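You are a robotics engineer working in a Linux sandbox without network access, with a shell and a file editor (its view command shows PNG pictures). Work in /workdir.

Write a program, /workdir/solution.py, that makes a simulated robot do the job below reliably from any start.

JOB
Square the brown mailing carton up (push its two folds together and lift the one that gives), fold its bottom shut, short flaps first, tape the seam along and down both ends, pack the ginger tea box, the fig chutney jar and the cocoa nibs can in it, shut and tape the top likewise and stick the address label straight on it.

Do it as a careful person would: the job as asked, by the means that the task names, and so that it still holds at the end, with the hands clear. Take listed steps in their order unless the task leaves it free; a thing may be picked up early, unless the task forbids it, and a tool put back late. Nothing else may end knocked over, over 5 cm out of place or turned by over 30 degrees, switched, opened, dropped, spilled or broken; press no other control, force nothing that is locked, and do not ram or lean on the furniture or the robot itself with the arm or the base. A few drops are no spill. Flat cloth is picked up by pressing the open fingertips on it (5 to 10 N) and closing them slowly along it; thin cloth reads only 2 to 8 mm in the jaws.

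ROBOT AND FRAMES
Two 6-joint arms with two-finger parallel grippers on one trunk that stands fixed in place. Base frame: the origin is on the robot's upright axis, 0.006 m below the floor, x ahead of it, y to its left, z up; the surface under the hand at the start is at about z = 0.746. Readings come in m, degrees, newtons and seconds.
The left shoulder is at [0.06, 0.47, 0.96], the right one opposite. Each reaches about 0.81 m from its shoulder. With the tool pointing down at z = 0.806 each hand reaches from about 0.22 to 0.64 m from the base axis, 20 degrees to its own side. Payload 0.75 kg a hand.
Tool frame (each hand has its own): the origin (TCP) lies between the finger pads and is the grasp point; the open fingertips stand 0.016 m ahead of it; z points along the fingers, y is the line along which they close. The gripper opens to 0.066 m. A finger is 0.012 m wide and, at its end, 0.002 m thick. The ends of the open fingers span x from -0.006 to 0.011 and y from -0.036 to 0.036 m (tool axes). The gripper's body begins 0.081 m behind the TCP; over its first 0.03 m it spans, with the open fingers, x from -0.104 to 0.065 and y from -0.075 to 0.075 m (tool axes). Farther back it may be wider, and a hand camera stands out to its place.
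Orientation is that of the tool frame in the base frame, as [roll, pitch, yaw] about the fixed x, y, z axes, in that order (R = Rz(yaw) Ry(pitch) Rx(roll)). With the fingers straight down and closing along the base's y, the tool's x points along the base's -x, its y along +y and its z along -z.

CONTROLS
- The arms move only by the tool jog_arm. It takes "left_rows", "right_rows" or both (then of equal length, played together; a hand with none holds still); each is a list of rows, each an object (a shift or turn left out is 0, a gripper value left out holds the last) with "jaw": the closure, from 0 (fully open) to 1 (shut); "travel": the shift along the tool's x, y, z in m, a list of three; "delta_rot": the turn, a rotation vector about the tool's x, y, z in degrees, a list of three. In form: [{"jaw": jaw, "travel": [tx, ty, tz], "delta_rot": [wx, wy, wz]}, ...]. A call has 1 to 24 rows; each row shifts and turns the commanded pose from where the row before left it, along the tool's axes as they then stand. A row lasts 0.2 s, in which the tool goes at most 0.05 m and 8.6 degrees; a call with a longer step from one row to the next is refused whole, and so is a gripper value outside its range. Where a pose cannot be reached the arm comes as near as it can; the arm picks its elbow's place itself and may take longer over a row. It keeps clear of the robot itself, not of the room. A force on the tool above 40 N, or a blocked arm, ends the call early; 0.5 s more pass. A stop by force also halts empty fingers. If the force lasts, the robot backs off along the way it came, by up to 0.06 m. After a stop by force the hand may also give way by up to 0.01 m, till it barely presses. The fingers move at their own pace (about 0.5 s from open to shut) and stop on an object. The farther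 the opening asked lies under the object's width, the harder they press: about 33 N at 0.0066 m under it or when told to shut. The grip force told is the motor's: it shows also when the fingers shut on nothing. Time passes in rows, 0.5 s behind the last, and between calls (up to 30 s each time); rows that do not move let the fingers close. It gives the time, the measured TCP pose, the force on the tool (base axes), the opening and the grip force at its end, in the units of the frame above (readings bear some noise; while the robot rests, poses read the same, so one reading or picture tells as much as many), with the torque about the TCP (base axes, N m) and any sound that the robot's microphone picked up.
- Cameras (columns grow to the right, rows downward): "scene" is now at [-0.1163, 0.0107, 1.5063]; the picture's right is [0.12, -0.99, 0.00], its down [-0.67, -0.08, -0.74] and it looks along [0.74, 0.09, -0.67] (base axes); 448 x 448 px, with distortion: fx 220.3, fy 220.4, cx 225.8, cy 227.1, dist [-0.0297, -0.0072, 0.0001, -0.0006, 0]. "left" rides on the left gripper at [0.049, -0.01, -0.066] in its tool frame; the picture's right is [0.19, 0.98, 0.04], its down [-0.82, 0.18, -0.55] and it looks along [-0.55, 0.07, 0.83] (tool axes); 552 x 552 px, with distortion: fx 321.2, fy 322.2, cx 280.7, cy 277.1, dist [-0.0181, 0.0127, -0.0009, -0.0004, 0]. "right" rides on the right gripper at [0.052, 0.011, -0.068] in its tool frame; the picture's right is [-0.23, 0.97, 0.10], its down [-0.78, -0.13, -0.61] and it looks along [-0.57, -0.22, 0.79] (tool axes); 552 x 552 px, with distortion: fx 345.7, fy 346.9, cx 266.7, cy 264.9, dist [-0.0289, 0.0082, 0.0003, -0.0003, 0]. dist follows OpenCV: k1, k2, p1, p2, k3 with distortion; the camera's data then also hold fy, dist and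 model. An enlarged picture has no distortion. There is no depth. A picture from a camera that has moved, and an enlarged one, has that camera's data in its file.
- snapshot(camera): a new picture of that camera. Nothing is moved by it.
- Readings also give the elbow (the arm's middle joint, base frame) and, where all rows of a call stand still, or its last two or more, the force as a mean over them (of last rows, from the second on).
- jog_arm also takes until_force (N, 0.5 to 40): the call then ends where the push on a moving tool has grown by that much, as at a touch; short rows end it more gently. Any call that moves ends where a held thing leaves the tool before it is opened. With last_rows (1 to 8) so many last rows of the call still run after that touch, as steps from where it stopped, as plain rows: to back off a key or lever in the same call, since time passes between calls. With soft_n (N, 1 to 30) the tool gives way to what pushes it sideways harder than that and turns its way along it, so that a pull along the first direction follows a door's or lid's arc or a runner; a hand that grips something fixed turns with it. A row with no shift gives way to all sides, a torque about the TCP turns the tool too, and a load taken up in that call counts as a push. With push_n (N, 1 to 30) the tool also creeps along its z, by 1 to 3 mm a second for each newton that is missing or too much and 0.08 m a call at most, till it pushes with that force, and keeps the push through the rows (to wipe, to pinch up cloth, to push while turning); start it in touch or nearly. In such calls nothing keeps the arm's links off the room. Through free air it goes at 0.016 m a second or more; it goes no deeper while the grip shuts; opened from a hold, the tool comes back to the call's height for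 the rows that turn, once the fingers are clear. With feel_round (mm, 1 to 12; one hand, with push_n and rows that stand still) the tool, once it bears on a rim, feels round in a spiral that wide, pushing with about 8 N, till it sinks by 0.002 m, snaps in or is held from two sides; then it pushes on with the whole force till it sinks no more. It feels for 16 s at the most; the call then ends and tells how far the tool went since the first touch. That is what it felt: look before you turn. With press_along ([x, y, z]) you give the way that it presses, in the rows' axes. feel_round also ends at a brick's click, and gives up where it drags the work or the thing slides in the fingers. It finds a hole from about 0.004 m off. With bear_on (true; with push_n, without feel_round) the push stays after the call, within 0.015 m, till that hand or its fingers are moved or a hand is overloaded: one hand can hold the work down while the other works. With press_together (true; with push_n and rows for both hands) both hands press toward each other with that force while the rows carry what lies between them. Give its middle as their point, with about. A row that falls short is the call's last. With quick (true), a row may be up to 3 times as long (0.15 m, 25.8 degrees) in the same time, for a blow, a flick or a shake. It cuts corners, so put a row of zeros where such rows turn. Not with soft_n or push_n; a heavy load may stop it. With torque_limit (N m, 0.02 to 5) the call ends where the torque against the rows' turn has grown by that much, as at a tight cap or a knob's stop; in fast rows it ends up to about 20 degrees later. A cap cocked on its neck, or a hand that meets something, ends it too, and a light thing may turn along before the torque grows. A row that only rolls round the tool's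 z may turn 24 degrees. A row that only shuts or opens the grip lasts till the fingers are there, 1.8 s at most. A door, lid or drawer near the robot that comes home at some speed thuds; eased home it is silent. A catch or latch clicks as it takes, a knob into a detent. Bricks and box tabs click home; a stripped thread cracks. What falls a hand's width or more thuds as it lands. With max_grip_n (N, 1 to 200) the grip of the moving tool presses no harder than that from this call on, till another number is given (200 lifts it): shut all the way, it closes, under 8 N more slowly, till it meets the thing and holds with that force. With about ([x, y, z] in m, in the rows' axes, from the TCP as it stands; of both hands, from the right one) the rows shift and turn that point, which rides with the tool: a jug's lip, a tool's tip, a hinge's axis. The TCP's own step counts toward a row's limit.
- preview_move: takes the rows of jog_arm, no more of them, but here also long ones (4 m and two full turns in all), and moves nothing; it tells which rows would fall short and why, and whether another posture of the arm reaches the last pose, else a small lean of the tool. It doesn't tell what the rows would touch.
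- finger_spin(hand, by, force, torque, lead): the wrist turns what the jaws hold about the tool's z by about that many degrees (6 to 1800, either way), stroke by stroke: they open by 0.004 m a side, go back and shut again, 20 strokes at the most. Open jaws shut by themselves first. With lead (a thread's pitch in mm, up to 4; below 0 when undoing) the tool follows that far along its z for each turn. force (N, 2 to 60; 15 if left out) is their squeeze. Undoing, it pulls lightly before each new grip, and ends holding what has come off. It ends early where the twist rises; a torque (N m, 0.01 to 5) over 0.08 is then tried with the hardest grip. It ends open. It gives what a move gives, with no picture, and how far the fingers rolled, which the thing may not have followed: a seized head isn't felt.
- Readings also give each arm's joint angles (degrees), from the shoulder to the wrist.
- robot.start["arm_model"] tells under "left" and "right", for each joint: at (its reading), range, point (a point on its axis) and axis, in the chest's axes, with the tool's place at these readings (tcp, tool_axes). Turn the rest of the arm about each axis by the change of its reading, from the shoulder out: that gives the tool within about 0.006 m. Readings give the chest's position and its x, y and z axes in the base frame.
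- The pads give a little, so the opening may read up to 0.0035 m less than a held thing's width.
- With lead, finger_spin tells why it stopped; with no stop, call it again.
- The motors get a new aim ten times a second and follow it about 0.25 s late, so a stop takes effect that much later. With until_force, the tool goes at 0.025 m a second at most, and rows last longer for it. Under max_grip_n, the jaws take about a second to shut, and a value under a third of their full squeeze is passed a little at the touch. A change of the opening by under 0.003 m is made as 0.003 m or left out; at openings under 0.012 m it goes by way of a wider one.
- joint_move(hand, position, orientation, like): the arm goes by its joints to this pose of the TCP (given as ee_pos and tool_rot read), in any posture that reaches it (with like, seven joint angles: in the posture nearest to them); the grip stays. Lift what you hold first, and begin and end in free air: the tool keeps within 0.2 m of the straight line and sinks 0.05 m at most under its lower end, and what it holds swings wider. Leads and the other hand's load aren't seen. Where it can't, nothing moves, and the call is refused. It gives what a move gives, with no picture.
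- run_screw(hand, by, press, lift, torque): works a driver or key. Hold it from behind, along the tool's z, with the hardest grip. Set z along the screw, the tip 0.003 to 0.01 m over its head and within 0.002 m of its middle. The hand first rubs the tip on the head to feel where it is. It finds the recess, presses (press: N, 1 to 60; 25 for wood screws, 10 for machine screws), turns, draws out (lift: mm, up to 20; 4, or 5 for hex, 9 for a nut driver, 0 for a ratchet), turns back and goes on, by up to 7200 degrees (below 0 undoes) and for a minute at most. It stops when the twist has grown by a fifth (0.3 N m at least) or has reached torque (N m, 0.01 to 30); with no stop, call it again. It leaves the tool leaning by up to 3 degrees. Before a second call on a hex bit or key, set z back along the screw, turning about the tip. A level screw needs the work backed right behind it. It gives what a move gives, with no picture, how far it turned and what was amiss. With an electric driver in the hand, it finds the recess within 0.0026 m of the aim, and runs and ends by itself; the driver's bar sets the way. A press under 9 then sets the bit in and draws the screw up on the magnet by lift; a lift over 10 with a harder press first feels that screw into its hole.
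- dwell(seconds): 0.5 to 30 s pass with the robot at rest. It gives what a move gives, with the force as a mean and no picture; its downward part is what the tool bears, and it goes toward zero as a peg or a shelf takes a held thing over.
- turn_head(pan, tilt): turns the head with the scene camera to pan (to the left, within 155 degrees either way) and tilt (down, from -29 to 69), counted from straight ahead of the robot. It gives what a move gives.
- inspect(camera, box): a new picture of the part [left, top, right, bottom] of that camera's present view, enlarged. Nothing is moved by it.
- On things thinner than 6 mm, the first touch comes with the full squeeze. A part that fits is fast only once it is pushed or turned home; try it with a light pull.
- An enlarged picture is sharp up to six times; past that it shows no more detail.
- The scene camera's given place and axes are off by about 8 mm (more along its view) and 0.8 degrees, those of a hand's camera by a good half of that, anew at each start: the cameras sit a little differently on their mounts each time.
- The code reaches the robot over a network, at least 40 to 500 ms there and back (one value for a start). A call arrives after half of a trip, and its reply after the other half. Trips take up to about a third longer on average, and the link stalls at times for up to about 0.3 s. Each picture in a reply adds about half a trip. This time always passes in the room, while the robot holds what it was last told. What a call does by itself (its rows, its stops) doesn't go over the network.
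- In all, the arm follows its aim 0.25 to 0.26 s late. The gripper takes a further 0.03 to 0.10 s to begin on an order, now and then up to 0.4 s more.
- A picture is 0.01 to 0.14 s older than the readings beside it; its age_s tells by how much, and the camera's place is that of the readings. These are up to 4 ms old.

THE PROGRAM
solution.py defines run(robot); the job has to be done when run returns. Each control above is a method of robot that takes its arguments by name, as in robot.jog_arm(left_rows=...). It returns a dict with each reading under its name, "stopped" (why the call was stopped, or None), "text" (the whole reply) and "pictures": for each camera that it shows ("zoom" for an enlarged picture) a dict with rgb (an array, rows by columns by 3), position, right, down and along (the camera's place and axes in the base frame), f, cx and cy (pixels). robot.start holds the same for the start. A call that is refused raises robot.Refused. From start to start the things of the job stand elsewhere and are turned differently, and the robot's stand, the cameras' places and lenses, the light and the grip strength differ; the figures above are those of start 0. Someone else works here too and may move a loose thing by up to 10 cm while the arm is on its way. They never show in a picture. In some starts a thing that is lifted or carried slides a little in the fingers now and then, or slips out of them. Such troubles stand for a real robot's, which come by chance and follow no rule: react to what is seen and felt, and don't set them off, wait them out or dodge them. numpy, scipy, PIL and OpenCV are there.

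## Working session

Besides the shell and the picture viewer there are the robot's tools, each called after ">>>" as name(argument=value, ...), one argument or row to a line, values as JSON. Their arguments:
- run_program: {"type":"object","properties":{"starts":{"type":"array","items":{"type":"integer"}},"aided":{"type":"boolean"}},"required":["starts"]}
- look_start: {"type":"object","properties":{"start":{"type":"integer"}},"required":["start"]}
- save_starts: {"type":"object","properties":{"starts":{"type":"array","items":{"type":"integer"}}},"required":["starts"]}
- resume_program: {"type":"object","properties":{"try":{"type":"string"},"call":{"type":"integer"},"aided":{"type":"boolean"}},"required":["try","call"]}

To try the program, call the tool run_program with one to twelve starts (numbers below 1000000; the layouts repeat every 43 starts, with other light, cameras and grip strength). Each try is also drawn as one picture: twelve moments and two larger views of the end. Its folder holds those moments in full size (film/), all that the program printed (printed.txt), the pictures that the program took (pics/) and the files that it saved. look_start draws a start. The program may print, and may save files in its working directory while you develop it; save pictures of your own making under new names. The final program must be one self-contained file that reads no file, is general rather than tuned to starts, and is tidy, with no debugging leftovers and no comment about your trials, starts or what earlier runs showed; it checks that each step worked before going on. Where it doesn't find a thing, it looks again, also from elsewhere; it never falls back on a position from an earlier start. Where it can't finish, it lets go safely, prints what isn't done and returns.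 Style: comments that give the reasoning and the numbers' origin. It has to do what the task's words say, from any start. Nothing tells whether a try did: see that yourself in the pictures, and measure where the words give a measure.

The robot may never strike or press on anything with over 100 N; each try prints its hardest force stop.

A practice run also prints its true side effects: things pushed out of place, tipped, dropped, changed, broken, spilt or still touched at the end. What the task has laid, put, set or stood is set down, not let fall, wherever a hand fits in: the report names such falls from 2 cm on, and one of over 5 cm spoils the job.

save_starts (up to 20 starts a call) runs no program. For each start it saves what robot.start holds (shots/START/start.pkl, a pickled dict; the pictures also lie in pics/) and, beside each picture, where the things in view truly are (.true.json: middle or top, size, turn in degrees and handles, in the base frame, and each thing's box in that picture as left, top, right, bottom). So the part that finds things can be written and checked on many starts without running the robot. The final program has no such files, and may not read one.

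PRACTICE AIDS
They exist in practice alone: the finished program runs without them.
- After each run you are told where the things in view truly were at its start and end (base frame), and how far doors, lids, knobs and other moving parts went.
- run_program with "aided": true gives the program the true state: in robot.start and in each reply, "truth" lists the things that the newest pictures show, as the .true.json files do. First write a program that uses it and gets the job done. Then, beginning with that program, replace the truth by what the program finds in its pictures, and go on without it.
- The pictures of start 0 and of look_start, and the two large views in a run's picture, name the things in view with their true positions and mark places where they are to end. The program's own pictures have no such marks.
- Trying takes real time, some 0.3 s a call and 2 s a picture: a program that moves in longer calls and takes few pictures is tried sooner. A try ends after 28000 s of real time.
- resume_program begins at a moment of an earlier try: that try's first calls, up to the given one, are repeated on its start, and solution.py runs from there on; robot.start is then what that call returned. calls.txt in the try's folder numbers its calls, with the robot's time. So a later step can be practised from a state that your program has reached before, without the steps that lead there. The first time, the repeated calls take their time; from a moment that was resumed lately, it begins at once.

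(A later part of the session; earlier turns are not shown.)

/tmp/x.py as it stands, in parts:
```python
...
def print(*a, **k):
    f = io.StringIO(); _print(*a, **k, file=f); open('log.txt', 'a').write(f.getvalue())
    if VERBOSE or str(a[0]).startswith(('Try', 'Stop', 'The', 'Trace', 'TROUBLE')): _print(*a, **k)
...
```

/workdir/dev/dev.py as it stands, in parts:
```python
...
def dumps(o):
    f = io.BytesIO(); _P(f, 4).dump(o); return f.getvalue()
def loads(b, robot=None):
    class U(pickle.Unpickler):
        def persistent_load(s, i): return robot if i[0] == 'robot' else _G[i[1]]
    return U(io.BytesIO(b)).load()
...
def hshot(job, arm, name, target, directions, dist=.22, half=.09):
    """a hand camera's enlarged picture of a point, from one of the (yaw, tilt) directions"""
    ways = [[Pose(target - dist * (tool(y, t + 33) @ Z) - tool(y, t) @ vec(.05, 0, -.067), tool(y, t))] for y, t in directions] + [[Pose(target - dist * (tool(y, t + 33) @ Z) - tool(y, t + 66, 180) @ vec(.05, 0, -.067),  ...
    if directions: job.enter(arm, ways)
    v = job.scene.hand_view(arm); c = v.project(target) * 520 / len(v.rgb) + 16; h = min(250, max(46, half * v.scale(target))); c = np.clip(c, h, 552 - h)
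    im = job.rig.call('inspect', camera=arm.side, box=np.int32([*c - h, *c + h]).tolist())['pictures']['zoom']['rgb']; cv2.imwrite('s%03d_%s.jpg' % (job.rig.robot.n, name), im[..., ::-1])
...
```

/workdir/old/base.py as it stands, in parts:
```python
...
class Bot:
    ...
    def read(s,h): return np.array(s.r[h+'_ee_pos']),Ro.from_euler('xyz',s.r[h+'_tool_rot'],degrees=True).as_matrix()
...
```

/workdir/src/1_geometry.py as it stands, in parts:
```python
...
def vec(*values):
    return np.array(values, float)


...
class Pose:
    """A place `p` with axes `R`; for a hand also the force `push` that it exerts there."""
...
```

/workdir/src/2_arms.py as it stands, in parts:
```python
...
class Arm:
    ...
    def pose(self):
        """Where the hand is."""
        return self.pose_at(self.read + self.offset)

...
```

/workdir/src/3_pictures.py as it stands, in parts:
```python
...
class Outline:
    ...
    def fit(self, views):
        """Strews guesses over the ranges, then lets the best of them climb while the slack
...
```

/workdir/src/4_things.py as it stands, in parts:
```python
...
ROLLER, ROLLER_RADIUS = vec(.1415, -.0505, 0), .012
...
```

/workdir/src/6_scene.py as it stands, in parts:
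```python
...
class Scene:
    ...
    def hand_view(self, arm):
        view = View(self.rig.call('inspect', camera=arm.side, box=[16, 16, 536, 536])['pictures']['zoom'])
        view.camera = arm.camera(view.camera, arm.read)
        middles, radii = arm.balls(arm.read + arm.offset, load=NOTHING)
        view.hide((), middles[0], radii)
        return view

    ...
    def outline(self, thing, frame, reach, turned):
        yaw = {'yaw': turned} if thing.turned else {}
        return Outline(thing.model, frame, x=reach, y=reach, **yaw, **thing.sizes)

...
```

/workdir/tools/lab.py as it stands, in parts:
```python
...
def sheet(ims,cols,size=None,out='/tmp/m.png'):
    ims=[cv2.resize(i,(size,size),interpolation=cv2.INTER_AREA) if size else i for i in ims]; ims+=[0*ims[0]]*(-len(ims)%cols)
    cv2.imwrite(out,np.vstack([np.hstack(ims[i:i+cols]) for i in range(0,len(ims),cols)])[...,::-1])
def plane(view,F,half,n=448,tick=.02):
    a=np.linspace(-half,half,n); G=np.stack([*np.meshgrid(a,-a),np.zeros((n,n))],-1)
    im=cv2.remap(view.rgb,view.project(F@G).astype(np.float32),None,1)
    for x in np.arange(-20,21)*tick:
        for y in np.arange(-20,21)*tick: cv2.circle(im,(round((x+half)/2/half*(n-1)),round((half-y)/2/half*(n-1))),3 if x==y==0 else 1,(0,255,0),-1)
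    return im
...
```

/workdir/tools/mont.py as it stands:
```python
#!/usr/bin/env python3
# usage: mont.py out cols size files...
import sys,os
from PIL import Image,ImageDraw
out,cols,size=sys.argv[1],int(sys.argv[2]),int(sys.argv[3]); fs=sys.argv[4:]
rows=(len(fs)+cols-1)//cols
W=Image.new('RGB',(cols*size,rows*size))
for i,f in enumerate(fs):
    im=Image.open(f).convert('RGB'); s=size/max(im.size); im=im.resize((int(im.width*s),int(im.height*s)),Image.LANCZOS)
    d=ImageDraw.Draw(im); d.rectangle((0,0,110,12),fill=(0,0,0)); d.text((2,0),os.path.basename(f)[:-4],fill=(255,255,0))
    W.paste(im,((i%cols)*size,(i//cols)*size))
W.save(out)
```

>>> resume_program(
  try="092_start96",
  call=183,
  aided=true,
)

```text
start 96: the program ran to its end; ended at 595 s after 50 calls; force stops 0; side effects: parcel gun is still touched; parcel back bottom is still touched; picture: runs/097_start96/film.png
truly, at the start (base frame, m): brown mailing carton middle [0.456, -0.216, 0.75], turned -102.0 degrees; ginger tea box middle [0.284, -0.028, 0.778], turned -121.0 degrees; brown mailing carton inside top [0.412, -0.206, 0.827], turned -102.0 degrees; fig chutney jar middle [0.372, 0.014, 0.782], turned -98.0 degrees; cocoa nibs can middle [0.399, 0.091, 0.785], turned -113.0 degrees; address label middle [0.505, 0.065, 0.824], turned -98.0 degrees; label feeder middle [0.531, 0.062, 0.786], turned -98.0 degrees; brown mailing carton left bottom flap middle [0.38, -0.164, 0.757], turned to 0.0 degrees (shut 90.0, open 0.0); brown mailing carton front bottom flap middle [0.369, -0.197, 0.75], turned to 0.0 degrees (shut 90.0, open 0.0); brown mailing carton left wall middle [0.463, -0.181, 0.757], turned to 2.0 degrees (shut 90.0, open 0.0); brown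 mailing carton back bottom flap middle [0.338, -0.344, 0.76], turned to 0.0 degrees (shut 90.0, open 0.0); brown mailing carton back wall middle [0.425, -0.362, 0.76], turned to 178.0 degrees (shut 90.0, open 0.0); brown mailing carton left top flap middle [0.546, -0.199, 0.757], turned to 0.0 degrees (shut 90.0, open 0.0); brown mailing carton front top flap middle [0.543, -0.234, 0.75], turned to 0.0 degrees (shut 90.0, open 0.0); brown mailing carton back top flap middle [0.512, -0.381, 0.76], turned to 0.0 degrees (shut 90.0, open 0.0)
truly, at the end (base frame, m): brown mailing carton middle [0.279, -0.225, 0.875], turned -78.0 degrees; ginger tea box middle [0.274, 0.24, 0.778], turned 73.0 degrees; brown mailing carton inside top [0.354, -0.209, 0.92], turned -78.0 degrees; fig chutney jar middle [0.57, -0.542, 0.782], turned -106.0 degrees; cocoa nibs can middle [0.375, 0.182, 0.785], turned -80.0 degrees; address label middle [0.505, 0.065, 0.824], turned -98.0 degrees; brown mailing carton back bottom flap middle [0.392, -0.201, 0.926], turned to 90.3 degrees (shut 90.0, open 0.0); brown mailing carton left bottom flap middle [0.338, -0.137, 0.922], turned to 89.9 degrees (shut 90.0, open 0.0); red tape gun middle [0.325, -0.03, 1.037], turned -83.0 degrees; brown mailing carton left wall middle [0.33, -0.099, 0.875], turned to 89.8 degrees (shut 90.0, open 0.0); brown mailing carton front bottom flap middle [0.316, -0.217, 0.926], turned to 90.3 degrees (shut 90.0, open 0.0); brown mailing carton left top flap middle [0.33, -0.1, 0.79], turned to 0.0 degrees (shut 90.0, open 0.0); brown mailing carton front top flap middle [0.28, -0.225, 0.786], turned to 1.9 degrees (shut 90.0, open 0.0); label feeder middle [0.531, 0.062, 0.786], turned -98.0 degrees;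 carton leaflet middle [0.736, -0.333, 0.881], turned -96.0 degrees
truly, parts that move: brown mailing carton left bottom flap turns from 90 (shut) to 0 (open) degrees: 0 at the start, 0 to 95.2 on the way, 89.9 at the end; brown mailing carton front bottom flap turns from 90 (shut) to 0 (open) degrees: 0 at the start, 0 to 90.3 on the way, 90.3 at the end; brown mailing carton left wall turns from 90 (shut) to 0 (open) degrees: 2 at the start, 2 to 135 on the way, 89.8 at the end; brown mailing carton back bottom flap turns from 90 (shut) to 0 (open) degrees: 0 at the start, 0 to 90.3 on the way, 90.3 at the end; brown mailing carton back wall turns from 90 (shut) to 0 (open) degrees: 178 at the start, 45 to 178 on the way, 90.2 at the end; brown mailing carton left top flap turns from 90 (shut) to 0 (open) degrees: 0 at the start, 0 to 0 on the way, 0 at the end; brown mailing carton front top flap turns from 90 (shut) to 0 (open) degrees: 0 at the start, 0 to 8.8 on the way, 1.9 at the end; brown mailing carton back top flap turns from 90 (shut) to 0 (open) degrees: 0 at the start, 0 to 2.1 on the way, 0.5 at the end
  184 look standing_carton q0.83 (0.359 -0.207 -77) moved [0 0] skew=90.5 near=48.7 far=42.1
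        true tilt 90 yaw -78.0 mid [ 0.355 -0.208  0.875] bbf=45 btf=1 bw=90 fbf=52 ftf=2 lbf=87 ltf=0 lw=90 rbf=87
  184 enter right 0.016 #1 [-21.  -2. 127.  -3.  40.   9.] ['take_gun', 'hover']
  186 look tape_gun(hand) q0.80 (0.407 -0.592 -28) moved [-1  2]  err [3 2] 1 
  187 grip right off [-2  1 -2] width 21.8
  190 enter right 0.020 #0 [-31. -20. 121.  58.  64. 121.] ['g', 'gauge_gun']
  193 gauge: roller moved [2 0 1] lean 37 | grip 32.6 true h[3 1 2] slope 113 side -4 roller [191 -47 183] wall [-112   -4]
  193 enter left 0.020 #0 [-61.  32.  67. -35.  26.  40.] ['lay_strip', 'enter_carton']
  195 enter right 0.002 #2 [ 34. -27. 115. 143. -48.  27.] ['tape', 'lay_strip']
   TXT 199 heard: rip
  200 rolled [106  -5 144] harder 0 h[ 2 -4  2] slope 81 side -0 roller [124  -8 146] wall [-112   -4] w22.2
   TXT 201 heard: rip, rip, rip
  203 rolled [ 54   1 195] harder 0 h[ 3 -2  2] slope 80 side 1 roller [ 64  -1 194] wall [-112   -4] w21.7
   TXT 204 heard: rip
  204 rolled [ 16   1 193] harder 0  w21.7
  205 enter left 0.006 #0 [-46.  55.  46. -80.  56.  24.] ['lay_strip', 'enter_carton']
   TXT 208 heard: rip, rip
  208 rolled [-21   2 192] harder 0  w21.7
   TXT 209 heard: rip, rip
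  209 rolled [-56   3 191] harder 0  w21.7
   TXT 210 heard: rip, rip
  210 rolled [-94   3 190] harder 0  w21.7
   TXT 211 heard: rip
212  aim [-108   -6  188] is [-139   -5  173] h[2 0 1] slope 64 side -2 roller [-136  -13  173] w21.6
  213 rolled [-139   -5  173] harder 0  w21.6
215  aim [-114   -4  188] is [-136   -5  174] h[2 2 0] slope 61 side -2 roller [-133  -12  174] w21.6
218  aim [-145    0  192] is [-146   -1  188] h[1 1 0] slope 52 side -2 roller [-143  -10  189] w21.6
221  aim [-145    0  163] is [-146   -1  161] h[3 0 0] slope 47 side -2 roller [-142   -8  162] w21.6
224  aim [-125   10  160] is [-118    7  159] h[3 5 0] slope 50 side -3 roller [-124   -3  150] w21.8
   TXT 226 heard: snap
227  aim [-125   10  149] is [-117    8  157] h[ 3  5 -1] slope 50 side -3 roller [-123   -3  147] w21.7
  229 rolled [-117    8  157] harder 0 h[ 3  5 -1] slope 50 side -3 roller [-123   -3  147] wall [-112   -4] w21.7
   TXT 230 heard: rip, snap
231  aim [-125   10  130] is [-119   17  155] h[ 2  3 -1] slope 50 side -3 roller [-125   -2  146] w21.6
  233 rolled [-119   17  155] harder None h[ 2  3 -1] slope 50 side -3 roller [-125   -2  146] wall [-112   -5] w21.6
The end
```

```bash
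cd /workdir && python3 tools/mont.py /tmp/m.jpg 3 520 runs/097_start96/s*_n.jpg
```

```text
(no output)
```

View /tmp/m.jpg

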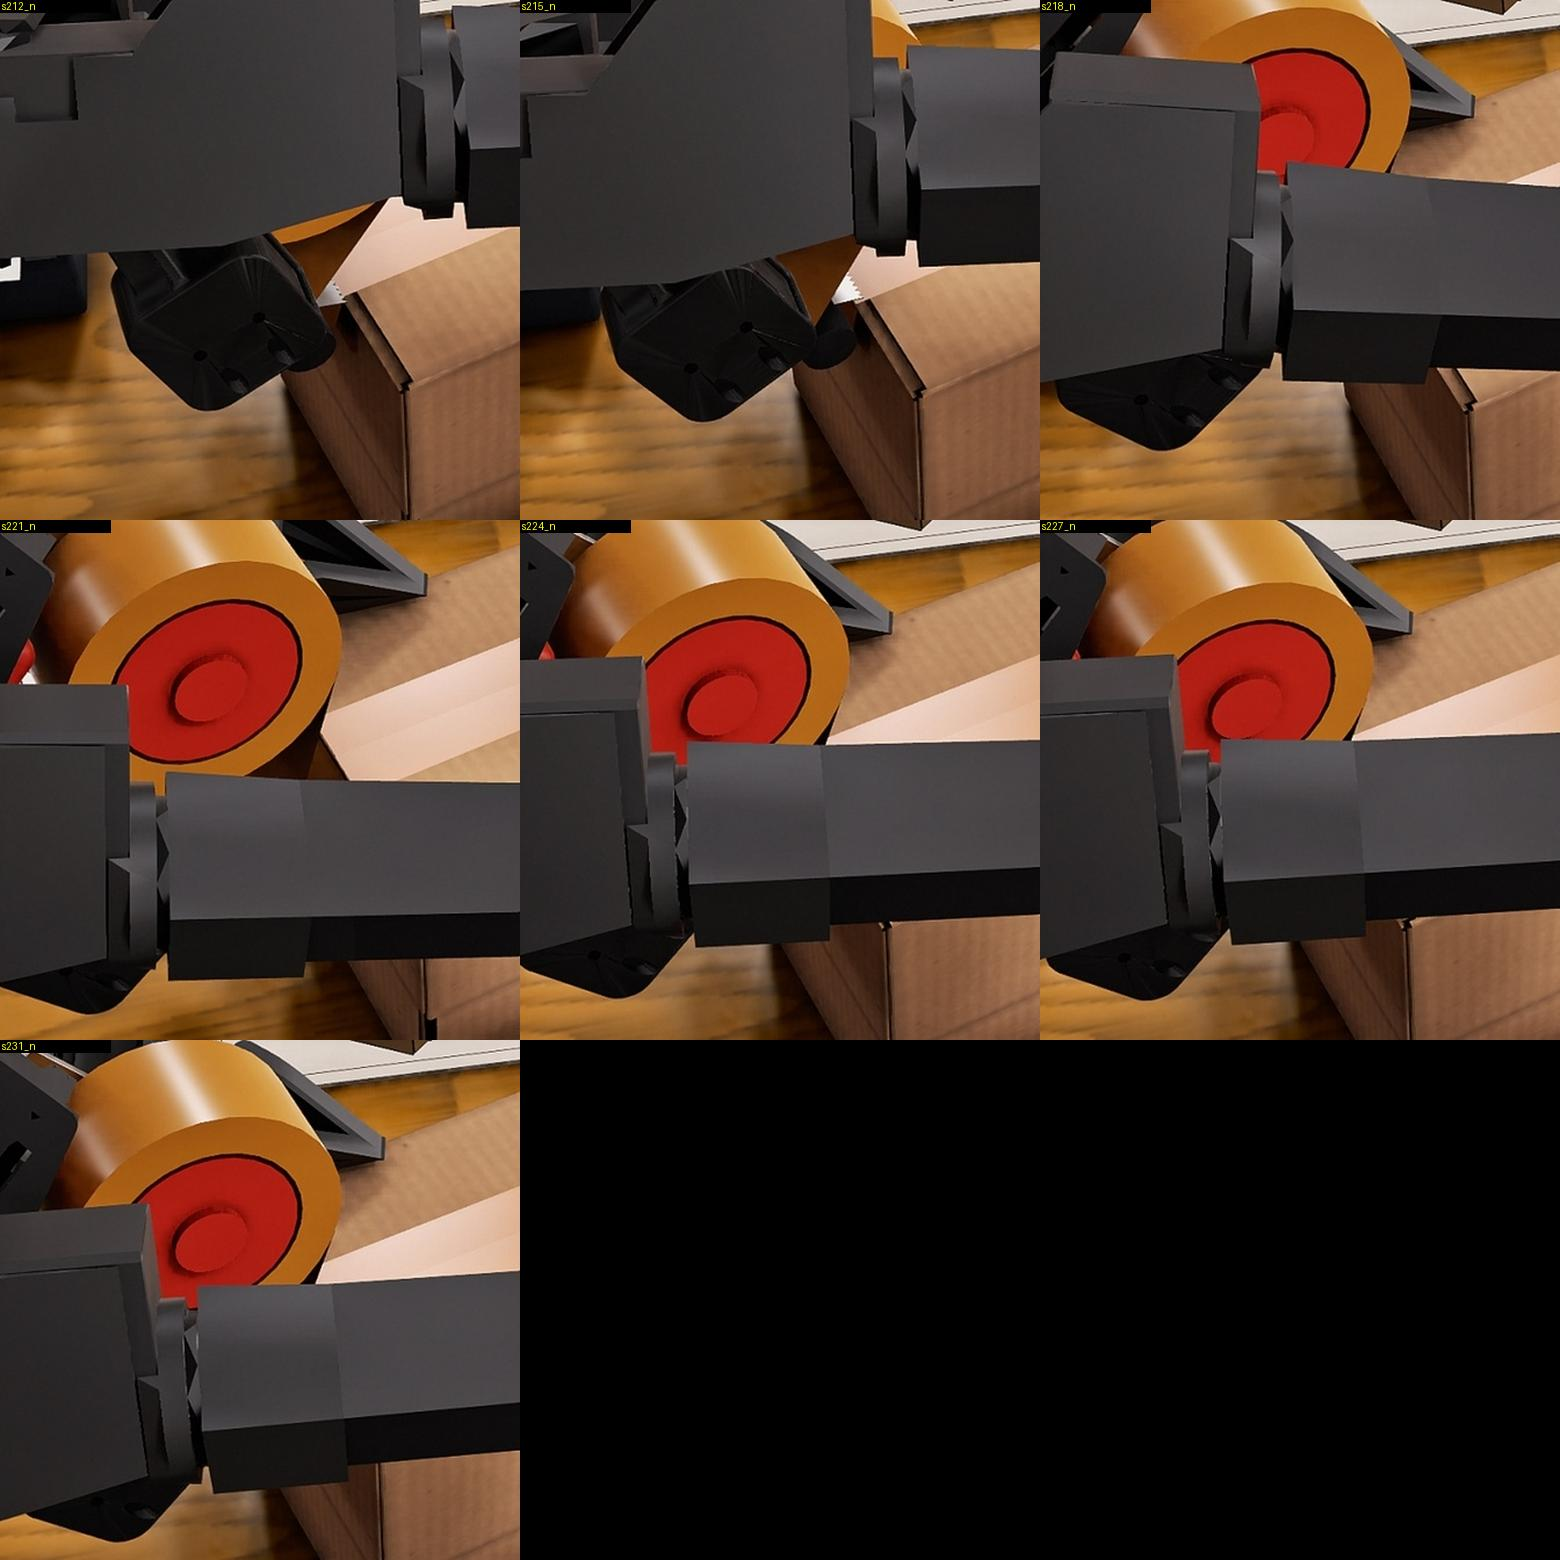

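```bash
cd /workdir && export OMP_NUM_THREADS=1; cat <<'E' | tools/x.sh runs/092_start96/ck04_183.pkl 3
def before(job, robot):
    g = job.scene.gun; out = []
    for dirs in ([(y, 0) for y in (-120, -90, -60, 0, 60)], [(g.pose.yaw - 90, t) for t in (28, 20)]):
        hshot(job, job.right, 'g', g.pose @ vec(.125, -.02, -.01), dirs, .2, .08); v = job.scene.hand_view(job.right)
        seen = job.scene.outline(g, g.pose, .02, 8).fit([v]); v.__dict__.pop('edges', 0); v.__dict__.pop('tints', 0); out.append((v, seen.pose)); print(seen.quality)
    open('views.pkl', 'wb').write(dumps(out))
E
```

```text
1.0
The end
== dry 16: 8 calls, 6 pics, sim 7 s, cpu 0 s
```

>>> resume_program(
  try="092_start96",
  call=183,
  aided=true,
)

```text
start 96: the program ran to its end; ended at 510 s after 8 calls; force stops 0; side effects: none; picture: runs/098_start96/film.png
truly, at the start (base frame, m): brown mailing carton middle [0.456, -0.216, 0.75], turned -102.0 degrees; ginger tea box middle [0.284, -0.028, 0.778], turned -121.0 degrees; brown mailing carton inside top [0.412, -0.206, 0.827], turned -102.0 degrees; fig chutney jar middle [0.372, 0.014, 0.782], turned -98.0 degrees; cocoa nibs can middle [0.399, 0.091, 0.785], turned -113.0 degrees; address label middle [0.505, 0.065, 0.824], turned -98.0 degrees; label feeder middle [0.531, 0.062, 0.786], turned -98.0 degrees; brown mailing carton left bottom flap middle [0.38, -0.164, 0.757], turned to 0.0 degrees (shut 90.0, open 0.0); brown mailing carton front bottom flap middle [0.369, -0.197, 0.75], turned to 0.0 degrees (shut 90.0, open 0.0); brown mailing carton left wall middle [0.463, -0.181, 0.757], turned to 2.0 degrees (shut 90.0, open 0.0); brown mailing carton back bottom flap middle [0.338, -0.344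, 0.76], turned to 0.0 degrees (shut 90.0, open 0.0); brown mailing carton back wall middle [0.425, -0.362, 0.76], turned to 178.0 degrees (shut 90.0, open 0.0); brown mailing carton left top flap middle [0.546, -0.199, 0.757], turned to 0.0 degrees (shut 90.0, open 0.0); brown mailing carton front top flap middle [0.543, -0.234, 0.75], turned to 0.0 degrees (shut 90.0, open 0.0); brown mailing carton back top flap middle [0.512, -0.381, 0.76], turned to 0.0 degrees (shut 90.0, open 0.0)
truly, at the end (base frame, m): brown mailing carton middle [0.28, -0.224, 0.875], turned -78.0 degrees; ginger tea box middle [0.274, 0.24, 0.778], turned 73.0 degrees; brown mailing carton inside top [0.355, -0.208, 0.92], turned -78.0 degrees; fig chutney jar middle [0.57, -0.542, 0.782], turned -106.0 degrees; cocoa nibs can middle [0.375, 0.182, 0.785], turned -80.0 degrees; address label middle [0.505, 0.065, 0.824], turned -98.0 degrees; red tape gun middle [0.404, -0.594, 0.778], turned -29.0 degrees; brown mailing carton left bottom flap middle [0.339, -0.137, 0.924], turned to 87.4 degrees (shut 90.0, open 0.0); brown mailing carton back bottom flap middle [0.404, -0.198, 0.953], turned to 45.0 degrees (shut 90.0, open 0.0); brown mailing carton left wall middle [0.331, -0.099, 0.875], turned to 89.5 degrees (shut 90.0, open 0.0); brown mailing carton front bottom flap middle [0.309, -0.218, 0.95], turned to 51.6 degrees (shut 90.0, open 0.0); brown mailing carton back wall middle [0.43, -0.192, 0.875], turned to 90.5 degrees (shut 90.0, open 0.0); brown mailing carton right bottom flap middle [0.371, -0.28, 0.924], turned to 86.9 degrees (shut 90.0, open 0.0); brown mailing carton left top flap middle [0.331, -0.099, 0.79], turned to 0.0 degrees (shut 90.0, open 0.0); brown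 mailing carton back top flap middle [0.429, -0.193, 0.786], turned to 1.0 degrees (shut 90.0, open 0.0); brown mailing carton right wall middle [0.379, -0.318, 0.875], turned to 89.5 degrees (shut 90.0, open 0.0)
truly, parts that move: brown mailing carton left bottom flap turns from 90 (shut) to 0 (open) degrees: 0 at the start, 0 to 87.4 on the way, 87.4 at the end; brown mailing carton front bottom flap turns from 90 (shut) to 0 (open) degrees: 0 at the start, 0 to 51.6 on the way, 51.6 at the end; brown mailing carton left wall turns from 90 (shut) to 0 (open) degrees: 2 at the start, 2 to 89.5 on the way, 89.5 at the end; brown mailing carton back bottom flap turns from 90 (shut) to 0 (open) degrees: 0 at the start, 0 to 45 on the way, 45 at the end; brown mailing carton back wall turns from 90 (shut) to 0 (open) degrees: 178 at the start, 90.5 to 178 on the way, 90.5 at the end; brown mailing carton left top flap turns from 90 (shut) to 0 (open) degrees: 0 at the start, 0 to 0 on the way, 0 at the end; brown mailing carton front top flap turns from 90 (shut) to 0 (open) degrees: 0 at the start, 0 to 0 on the way, 0 at the end; brown mailing carton back top flap turns from 90 (shut) to 0 (open) degrees: 0 at the start, 0 to 1 on the way, 1 at the end
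  183 enter right 0.020 #0 [-17.  34.  76.   0.  70. 103.] ['before', 'hshot']
0.5936154898254759
  187 enter right 0.020 #1 [ -7.  42.  69. -19.  77. 117.] ['before', 'hshot']
0.6476942374407939
The end
```

```bash
cd /workdir && export OMP_NUM_THREADS=1; python3 - <<'E'
import sys; sys.path.insert(0,'tools'); from lab import *
V=loads(open('runs/098_start96/views.pkl','rb').read()); ims=[]
v,P=V[0]
for z in (.029,-.027): ims.append(plane(v,P@Pose((*ROLLER[:2],z)),.07,600,.01))
ims.append(cv2.resize(cv2.imread(sorted(__import__('glob').glob('runs/098_start96/s*_g.jpg'))[1])[...,::-1],(600,600)))
sheet(ims,3,out='/tmp/m.jpg')
E
```

```text
(no output)
```

View /tmp/m.jpg

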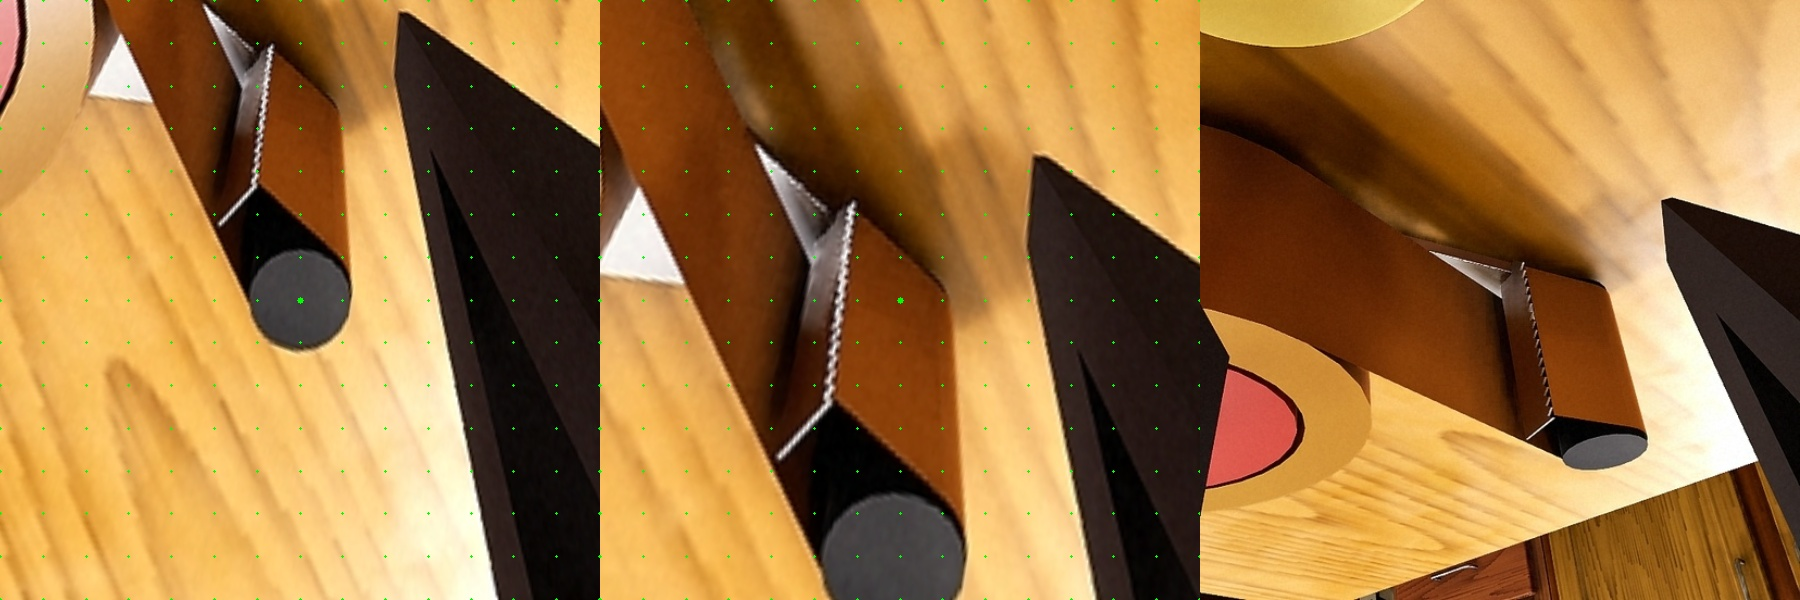

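```bash
cd /workdir && wc -l src/* && cat src/7_ways.py
```

```text
   144 src/1_geometry.py
   325 src/2_arms.py
   167 src/3_pictures.py
   194 src/4_things.py
   118 src/5_calibration.py
   180 src/6_scene.py
   266 src/7_ways.py
   159 src/8_plan.py
   451 src/9_job.py
  2004 total
# ------------------------------------------------------------ the hands' poses for each step
# In the carton's frame unless said otherwise. A pair of poses or ways is [left, right].

OUTSIDE = END + CARD
SQUEEZE = 12    # the push on the flat carton's folds


def touching(point, R, part=TIP, push=ZERO):
    """The hand's pose with `part` of it at `point`."""
    return Pose(point - R @ part, R, np.asarray(push, float))


def above(pose, height):
    return pose.shifted(Z * height)


def raising(angle, force=0, gap=0, tilt=33):
    """Both hands at the carton's two folds, with its short walls raised to `angle`.

    The left fold has the long wall under it: there steep fingers are a stop, borne down on the
    table so that they cannot ride over it, and later lean back from the wall that comes up. The
    right fold, with the short wall under it, is the one that gives; it is pushed along that wall,
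    whose end lies 5 to 9 mm high. With the heel on the table, `tilt` sets the toe to that height.
    """
    along, force = vec(cos(angle), 0, sin(angle)), force * ramp(angle, (20, 40, 65, 102, 120), (1, .75, .4, .35, 0))
    left, right = ramp(angle, (45, 85), (25, 53)), ramp(angle, (40, 70), (tilt, 20))
    # Past 125 degrees the right hand only sinks, and the carton slides under it.
    fold = vec(END + WIDTH * max(0, cos(125) - cos(angle)), 0, .012 * sin(tilt) - WIDTH * sin(FLAT)) + (WIDTH + gap) * along
    return [touching((-END - gap, 0, .012 * sin(left)), tool(0, left), TOE, force * max(.3, cos(angle)) * (X - Z) - 2 * Z),
            touching(fold, tool(180, right), TOE, -force * along - Z * (2 + force / 3) * (angle <= FLAT))]


def opening():
    """The main poses of each hand in squaring up; the left one's last two take it away."""
    left, right = zip(raising(FLAT, gap=.01), *map(raising, (10, 45, 70, 102.5)))
    return [[above(left[0], .08), *left, left[-1].shifted((-.03, 0, .02)), left[-1].shifted((-.06, 0, .12))],
            [above(right[0], .08), *right, raising(134)[1]]]


def rolling(start, end, angle):
    """Each hand's ways to carry the carton between them, as in a lathe, and roll it by `angle`
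    about the x axis of the frames `start` and `end`. The shut right fingertips are only a pivot;
    the open left ones turn it. Fingertips slide on the walls when over 15 degrees off square."""
    def way(side, R, turning):
        def hand(axis, share, gap=0, load=0):
            return axis @ touching(side * (OUTSIDE + gap) * X, turn('x', turning * (share - .5)) @ R, TOE,
                                   (0 if gap else -side * CLASP, 0, load))

        return [hand(above(start, .09), 0, .03), hand(start, 0, .02), hand(start, 0),
                *[hand(axis, share, load=weight) for axis, share in zip(high[0].toward(high[1], shares), shares)],
                hand(end, 1), hand(end, 1, .02), hand(above(end, .09), 1, .03)]

    # The flaps' corners swing 0.147 m out from the carton's middle. Unless it is rolled, it slides.
    lift, weight = (.055, 1.5) if angle else (0, 0)
    high = [Pose((*axis.p[:2], max(start.p[2], end.p[2]) + lift), axis.R) for axis in (start, end)]
    shares = np.linspace(0, 1, 7)
    # Till it is taped, the left fingertips keep it square; for that they must not lie along its creases.
    middles = (0, 25, 45, -10) if angle < 0 else (0, -25, 25, -45, 45)
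    return [[way(-1, turn('x', middle) @ tool(0, 80), angle) for middle in middles],
            [way(1, turn('x', middle) @ tool(180, 78), 0) for middle in (0, -30, 30)]]


# The push between the hands, and where the axis of each roll passes through the carton before and
# after it: from lying onto its top flaps, from there onto its side again, and on onto its bottom.
CLASP = 8
HIGH_AXIS, FAR_AXIS = Pose((0, 0, SIDE + .028)), Pose((0, .026, TUBE))
STAND_UP, LAY_DOWN = (HIGH_AXIS, FAR_AXIS, -90), (FAR_AXIS, HIGH_AXIS, 90)
SET_UPRIGHT = Pose((0, .018, SIDE + .002)), Pose((0, 0, WALL / 2 + .021)), 90
ON_ITS_SIDE = Pose((0, -.025, 0))

# While folding, the left hand leans in from the left with its jaws one above the other, and the
# right one comes from above with its jaws along x; the bulky sides point away from the robot.
FOLDERS = [tool(yaw, tilt, -90) for yaw, tilt in ((0, 48), (0, 57), (-15, 55), (0, 40))]
WEDGE, BACKING_JAWS = tool(90, 0), .048


def on_flap(crease, inward, angle, radii, off):
    """A point `off` outside a flap that is folded by `angle`, and the flap's outward normal."""
    normal = Z * sin(angle) - inward * cos(angle)
    return crease + (Z * cos(angle) + inward * sin(angle)) * ramp(angle, (0, 45, 90), radii) + normal * off, normal


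def short_flap(rim, side, R, angle, gap=0):
    """One fingertip of the open left (-1) or right (1) hand on the short flap of its side."""
    y, radii = (.02, (.05, .046, .04)) if side < 0 else (.038, (.06, .062, .066))
    point, normal = on_flap((side * END, y, rim), -side * X, angle, radii, CARD + gap)
    return touching(point, R, TIP - Y * WIDE / 2, -normal * (0 if gap else 1.8))


def wedging(rim, depth, push=ZERO):
    """The open right hand with one fingertip at the edge of each folded short flap."""
    return touching((0, .038, rim - depth), WEDGE, push=push)


def long_flap(rim, side, R, angle, gap=0):
    """The shut left fingertips on the near (-1) or the far (1) long flap. They rub it towards its
    crease, which bears the carton down on the table instead of pushing it away."""
    point, normal = on_flap((-.055, side * SIDE, rim + CARD), -side * Y, angle,
                            (.068, .053, .048), CARD + gap + ramp(angle, (0, 25), (.006, 0)))
    corner = min(normal @ R @ vec(x, y, 0) for x in (-.006, .006) for y in (-.002, .002))
    return touching(point - normal * corner, R, push=-normal * (0 if gap else 4))


def backing(rim, angle, gap=0):
    """One right fingertip on the near flap. The other ends up 0.02 m lower, before the near wall,
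    and backs that wall once the jaws have closed to BACKING_JAWS."""
    point, normal = on_flap((-.025, -SIDE, rim + CARD), Y, angle, [.052] * 3, CARD + .002 + gap)
    return touching(point, turn('x', 20) @ tool(0, -12), TOE + Y * WIDE / 2, -normal * (0 if gap else 4))


def sweeping(flap, *which, start=-3, count=19):
    """From above, down behind a flap that stands at the angle `start`, and over with it."""
    behind = flap(*which, start, .014)
    return [above(behind, .04), behind, *[flap(*which, angle) for angle in np.linspace(start, 90, count)]]


def closing(flap, *which):
    """The same for a long flap that has been folded, and has sprung back by about half."""
    return sweeping(flap, *which, start=35, count=7)


def folding(rim):
    """In their main poses, the ways of the left hand and of the right one for the short flaps and
    the near one, and then of each for the far flap."""
    sweep = functools.partial(sweeping, count=3)
    return [[sweep(short_flap, rim, -1, R) + sweep(long_flap, rim, -1, R) for R in FOLDERS],
            [sweep(short_flap, rim, 1, WEDGE)],
            [sweep(long_flap, rim, 1, R) for R in FOLDERS], [closing(backing, rim)]]


def holding(point, R, part, start, force):
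    """The way for a part of the left hand to come down on a point of the carton's top."""
    return [touching(point + off, R, part, -Z * push) for off, push in ((start, 0), (.012 * Z, 0), (ZERO, force))]


def straddling(rim):
    """An open fingertip on each long flap, leaning away from the tape gun."""
    return [holding(vec(-.06, 0, rim + 2 * CARD), tool(*hand), HEEL, Z * .09, 12)
            for hand in ((0, 60), (-15, 60), (0, 48), (-25, 55), (15, 60))]


def cornering(rim):
    """On the far edge, beside the tape gun's path, and with a finger's back, as its tip would pierce
    the card. The nearer it is to the middle, the less the carton swivels about it."""
    return [holding(vec(x, SIDE, rim + 2 * CARD), tool(-26, tilt, -70), KNUCKLE, (-.015, 0, .04), 15)
            for tilt in (76, 72) for x in (-.055, -.065, -.075, -.085)]


def gun_grasp(lean):
    """The hand on the gun's handle, in the gun's frame, leaning back from the roll of tape."""
    return Pose(HANDLE, tool(0, lean))


# The hand leans back as far as the robot's body lets it. When lifted, the gun sags in the fingers
# till its handle meets the hand, at a lean of 36 degrees.
LEANS = 30, 15, 0, -10, -20
SAG = 36
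SAGGED = gun_grasp(SAG).shifted((-.006, 0, -.004))
GUN_BALLS = np.array([(x, HANDLE[1], -.004, .022) for x in (-.14, -.11, -.08)] + [
    (*ROLL + .025 * heading(angle), .034) for angle in range(0, 360, 60)] + [(.11, -.03, 0, .03), (*ROLLER, .028)])


def gun_ways(grasp=SAGGED):
    """In its frame, ways down to where the gun lies. It turns about its nose there, by as much as it sags."""
    def hand(lean, share):
        lifted = max(lean, 0)
        gun = nose @ Pose(R=turn('y', share * (SAG - lifted))) @ nose.inverse()
        return Pose(gun @ HANDLE, gun_grasp(lean + share * (lifted - lean)).R) @ SAGGED.inverse() @ grasp

    nose = Pose((ROLLER[0], 0, -GUN_HALF))
    return [[above(hand(lean, 1), .06), *[hand(lean, share) for share in np.linspace(1, 0, 4)]] for lean in LEANS]


def carried(balls, grasp):
    return np.column_stack([grasp.inverse() @ balls[:, :3], balls[:, 3]])


def taping(rim, grasp, flattest=42):
    """The gun's runs, by name. Each entry gives the roller's x and height over the top, the
    handle's slope (90 is upright, less leans ahead and stretches the arm) and the push along x and z."""
    wall, top = OUTSIDE + ROLLER_RADIUS - .001, ROLLER_RADIUS - .003
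    seam = [(x, top, ramp(x, (-.1, .03, .1), (58, 76, 80)), -1.8, -3.5) for x in np.linspace(.072, -.108, 6)]
    # The roller may trail by 20 mm, as arm and fingers give. So it goes well past each edge before
    # it turns, or it would be jammed against the face that it is leaving.
    runs = {'near': [(wall + .04, .03, 74, 0, 0), (wall + .025, -.058, 82, 0, 0)],
            # At a slope under 78 the gun's frame would bear on the top edge instead.
            'right end': [(wall, -.058, 82, -2.6, 0), (wall, -.034, 82, -2.6, 0)],
            'right edge': [(wall, -.002, 82, -2.6, 2), (wall, top + .009, 80, -1.8, 1.5),
                           (END - .005, top, 80, -1.8, -2), seam[0]],
            'right seam': seam[1:2], 'left seam': seam[2:],
            'left edge': [(-OUTSIDE, top, 56, -1, -3), (-wall - .02, top + .003, 53, 0, 0), (-wall - .02, -.016, 47, 0, 0)],
            'left wall': [(-wall, -.019, 44, 3, 0), (-wall, -.03, 43, 3, 0)],
            'left end': [(-wall, -.05, 42, 3, 0)],
            # The blade meets the card at a slope of about 60.
            'cut': [(-wall, -.052, 64, 3, 0)],
            'away': [(-wall - .04, -.052, 60, 0, 0), (-wall - .04, .05, 70, 0, 0), (.1, .05, 76, 0, 0)]}
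    # The push along the seam also takes the roller off it, by 3.5 mm for each N.
    return {name: [touching((x, .0035 * along, rim + 2 * CARD + z), turn('y', max(slope, flattest)) @ turn('x', 90) @ grasp.R,
                            grasp.inverse() @ ROLLER, (along, 0, up)) for x, z, slope, along, up in run]
            for name, run in runs.items()}


# How far the fingertips reach over the label's edge, and how wide they open for that.
LABEL_GRIP, LABEL_JAWS = .014, .03
LABEL_BALLS = np.array([(0, 0, .055, .04), (0, 0, .09, .04)])
# As on the leaflet: lengthwise on the top, towards one long side.
LABEL_PLACE = Pose((0, -.02, UPRIGHT + 2 * CARD))
# How the hand may hold it: the jaws one above the other, and the fingers along it or at an angle.
PINCHES = [turn('x', angle) @ turn('z', spin) for angle in (0, 15, -15, 30, 40) for spin in (-90, 90)]


def peeling(pinch):
    """In the feeder's frame: ways to the label's free edge, and away with it."""
    return [[touching((0, LABEL_EDGE + y, FEEDER_TOP + z), tool(90, tilt) @ pinch) for y, z in (
        (-.025, .05), (-.012, .004), (LABEL_GRIP, 0), (-.01, .015), (-.03, .04), (-.04, .1))] for tilt in (70, 60)]


def labelling(pinch):
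    """The label droops so that its free end hangs 0.055 m under the fingertips and 0.083 m ahead.
    That end is put down first; then the hand sinks in an arc about it."""
    return LABEL_PLACE @ [touching((LABEL_LENGTH / 2 - back, 0, z), tool(0, tilt) @ pinch) for back, z, tilt in (
        (.083, .11, 70), (.083, .055, 70), (.094, .03, 67), (.099, .007, 64), (.135, .025, 64), (.17, .08, 64))]


def dabbing(x, height=0):
    """Both right fingertips on the label, side by side across it."""
    return LABEL_PLACE @ touching((x, 0, height), tool(180, 15), TOE, ZERO if height else -6 * Z)


# Where each article stands in the carton, the hand's tilt, and how far off the middle and how deep
# under the top it grips. The hand is as wide as the carton, so it enters slantwise; this keeps it
# 5 mm or more from the flaps and the goods. The lowest article is where the right flap dips in.
# The jar is held by its lid, as fingertips slip off its sloping shoulder.
PACKING = {'ginger tea box': SimpleNamespace(x=.031, y=.021, yaw=77, tilt=26, along=.012, depth=.012),
           'cocoa nibs can': SimpleNamespace(x=-.044, y=.023, yaw=127, tilt=19, along=0, depth=.012),
           'fig chutney jar': SimpleNamespace(x=-.029, y=-.041, yaw=-102, tilt=22, along=0, depth=.002)}


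def goods_grasps(thing, tilt, along=0):
    """In the article's frame: the jaws across its width. Close by the robot's plate the hand may
    also have to lean sideways; the jaws then tip the box into line."""
    grasps = [Pose(Z * (thing.seen.height - PACKING[thing.name].depth) + heading(yaw) * along, tool(yaw, tilt))
              for yaw in range(0, 360, 180 if thing.turned else 30)]
    return grasps + [Pose(grasp.p, turn('x', lean) @ grasp.R) for lean in (10, -10, 20, -20) for grasp in grasps if thing.turned]


def as_held(thing, grasp):
    """The grasp once the article is lifted, with its frame turned so that the hand points along x."""
    if thing.turned:
        grasp = Pose(grasp.p, turn('x', -atan2(grasp.R[1, 2], -grasp.R[2, 2])) @ grasp.R)
    return Pose(R=turn('z', atan2(grasp.R[0, 1], grasp.R[1, 1]))) @ grasp


def packing_grasps(thing):
    return goods_grasps(thing, PACKING[thing.name].tilt, PACKING[thing.name].along)


def descents(grasps):
    return [[above(grasp @ Pose(-.05 * Z), .06), above(grasp, .06), grasp] for grasp in grasps]


def packing(name, grasp):
    """Past the flaps' edges in the middle of the opening, and then aside and down to its place."""
    place = PACKING[name]
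    return [standing((place.x * share, place.y * share, z), place.yaw) @ grasp
            for share, z in ((.3, .205), (.3, .16), (1, .115), (1, 2 * CARD))]
```

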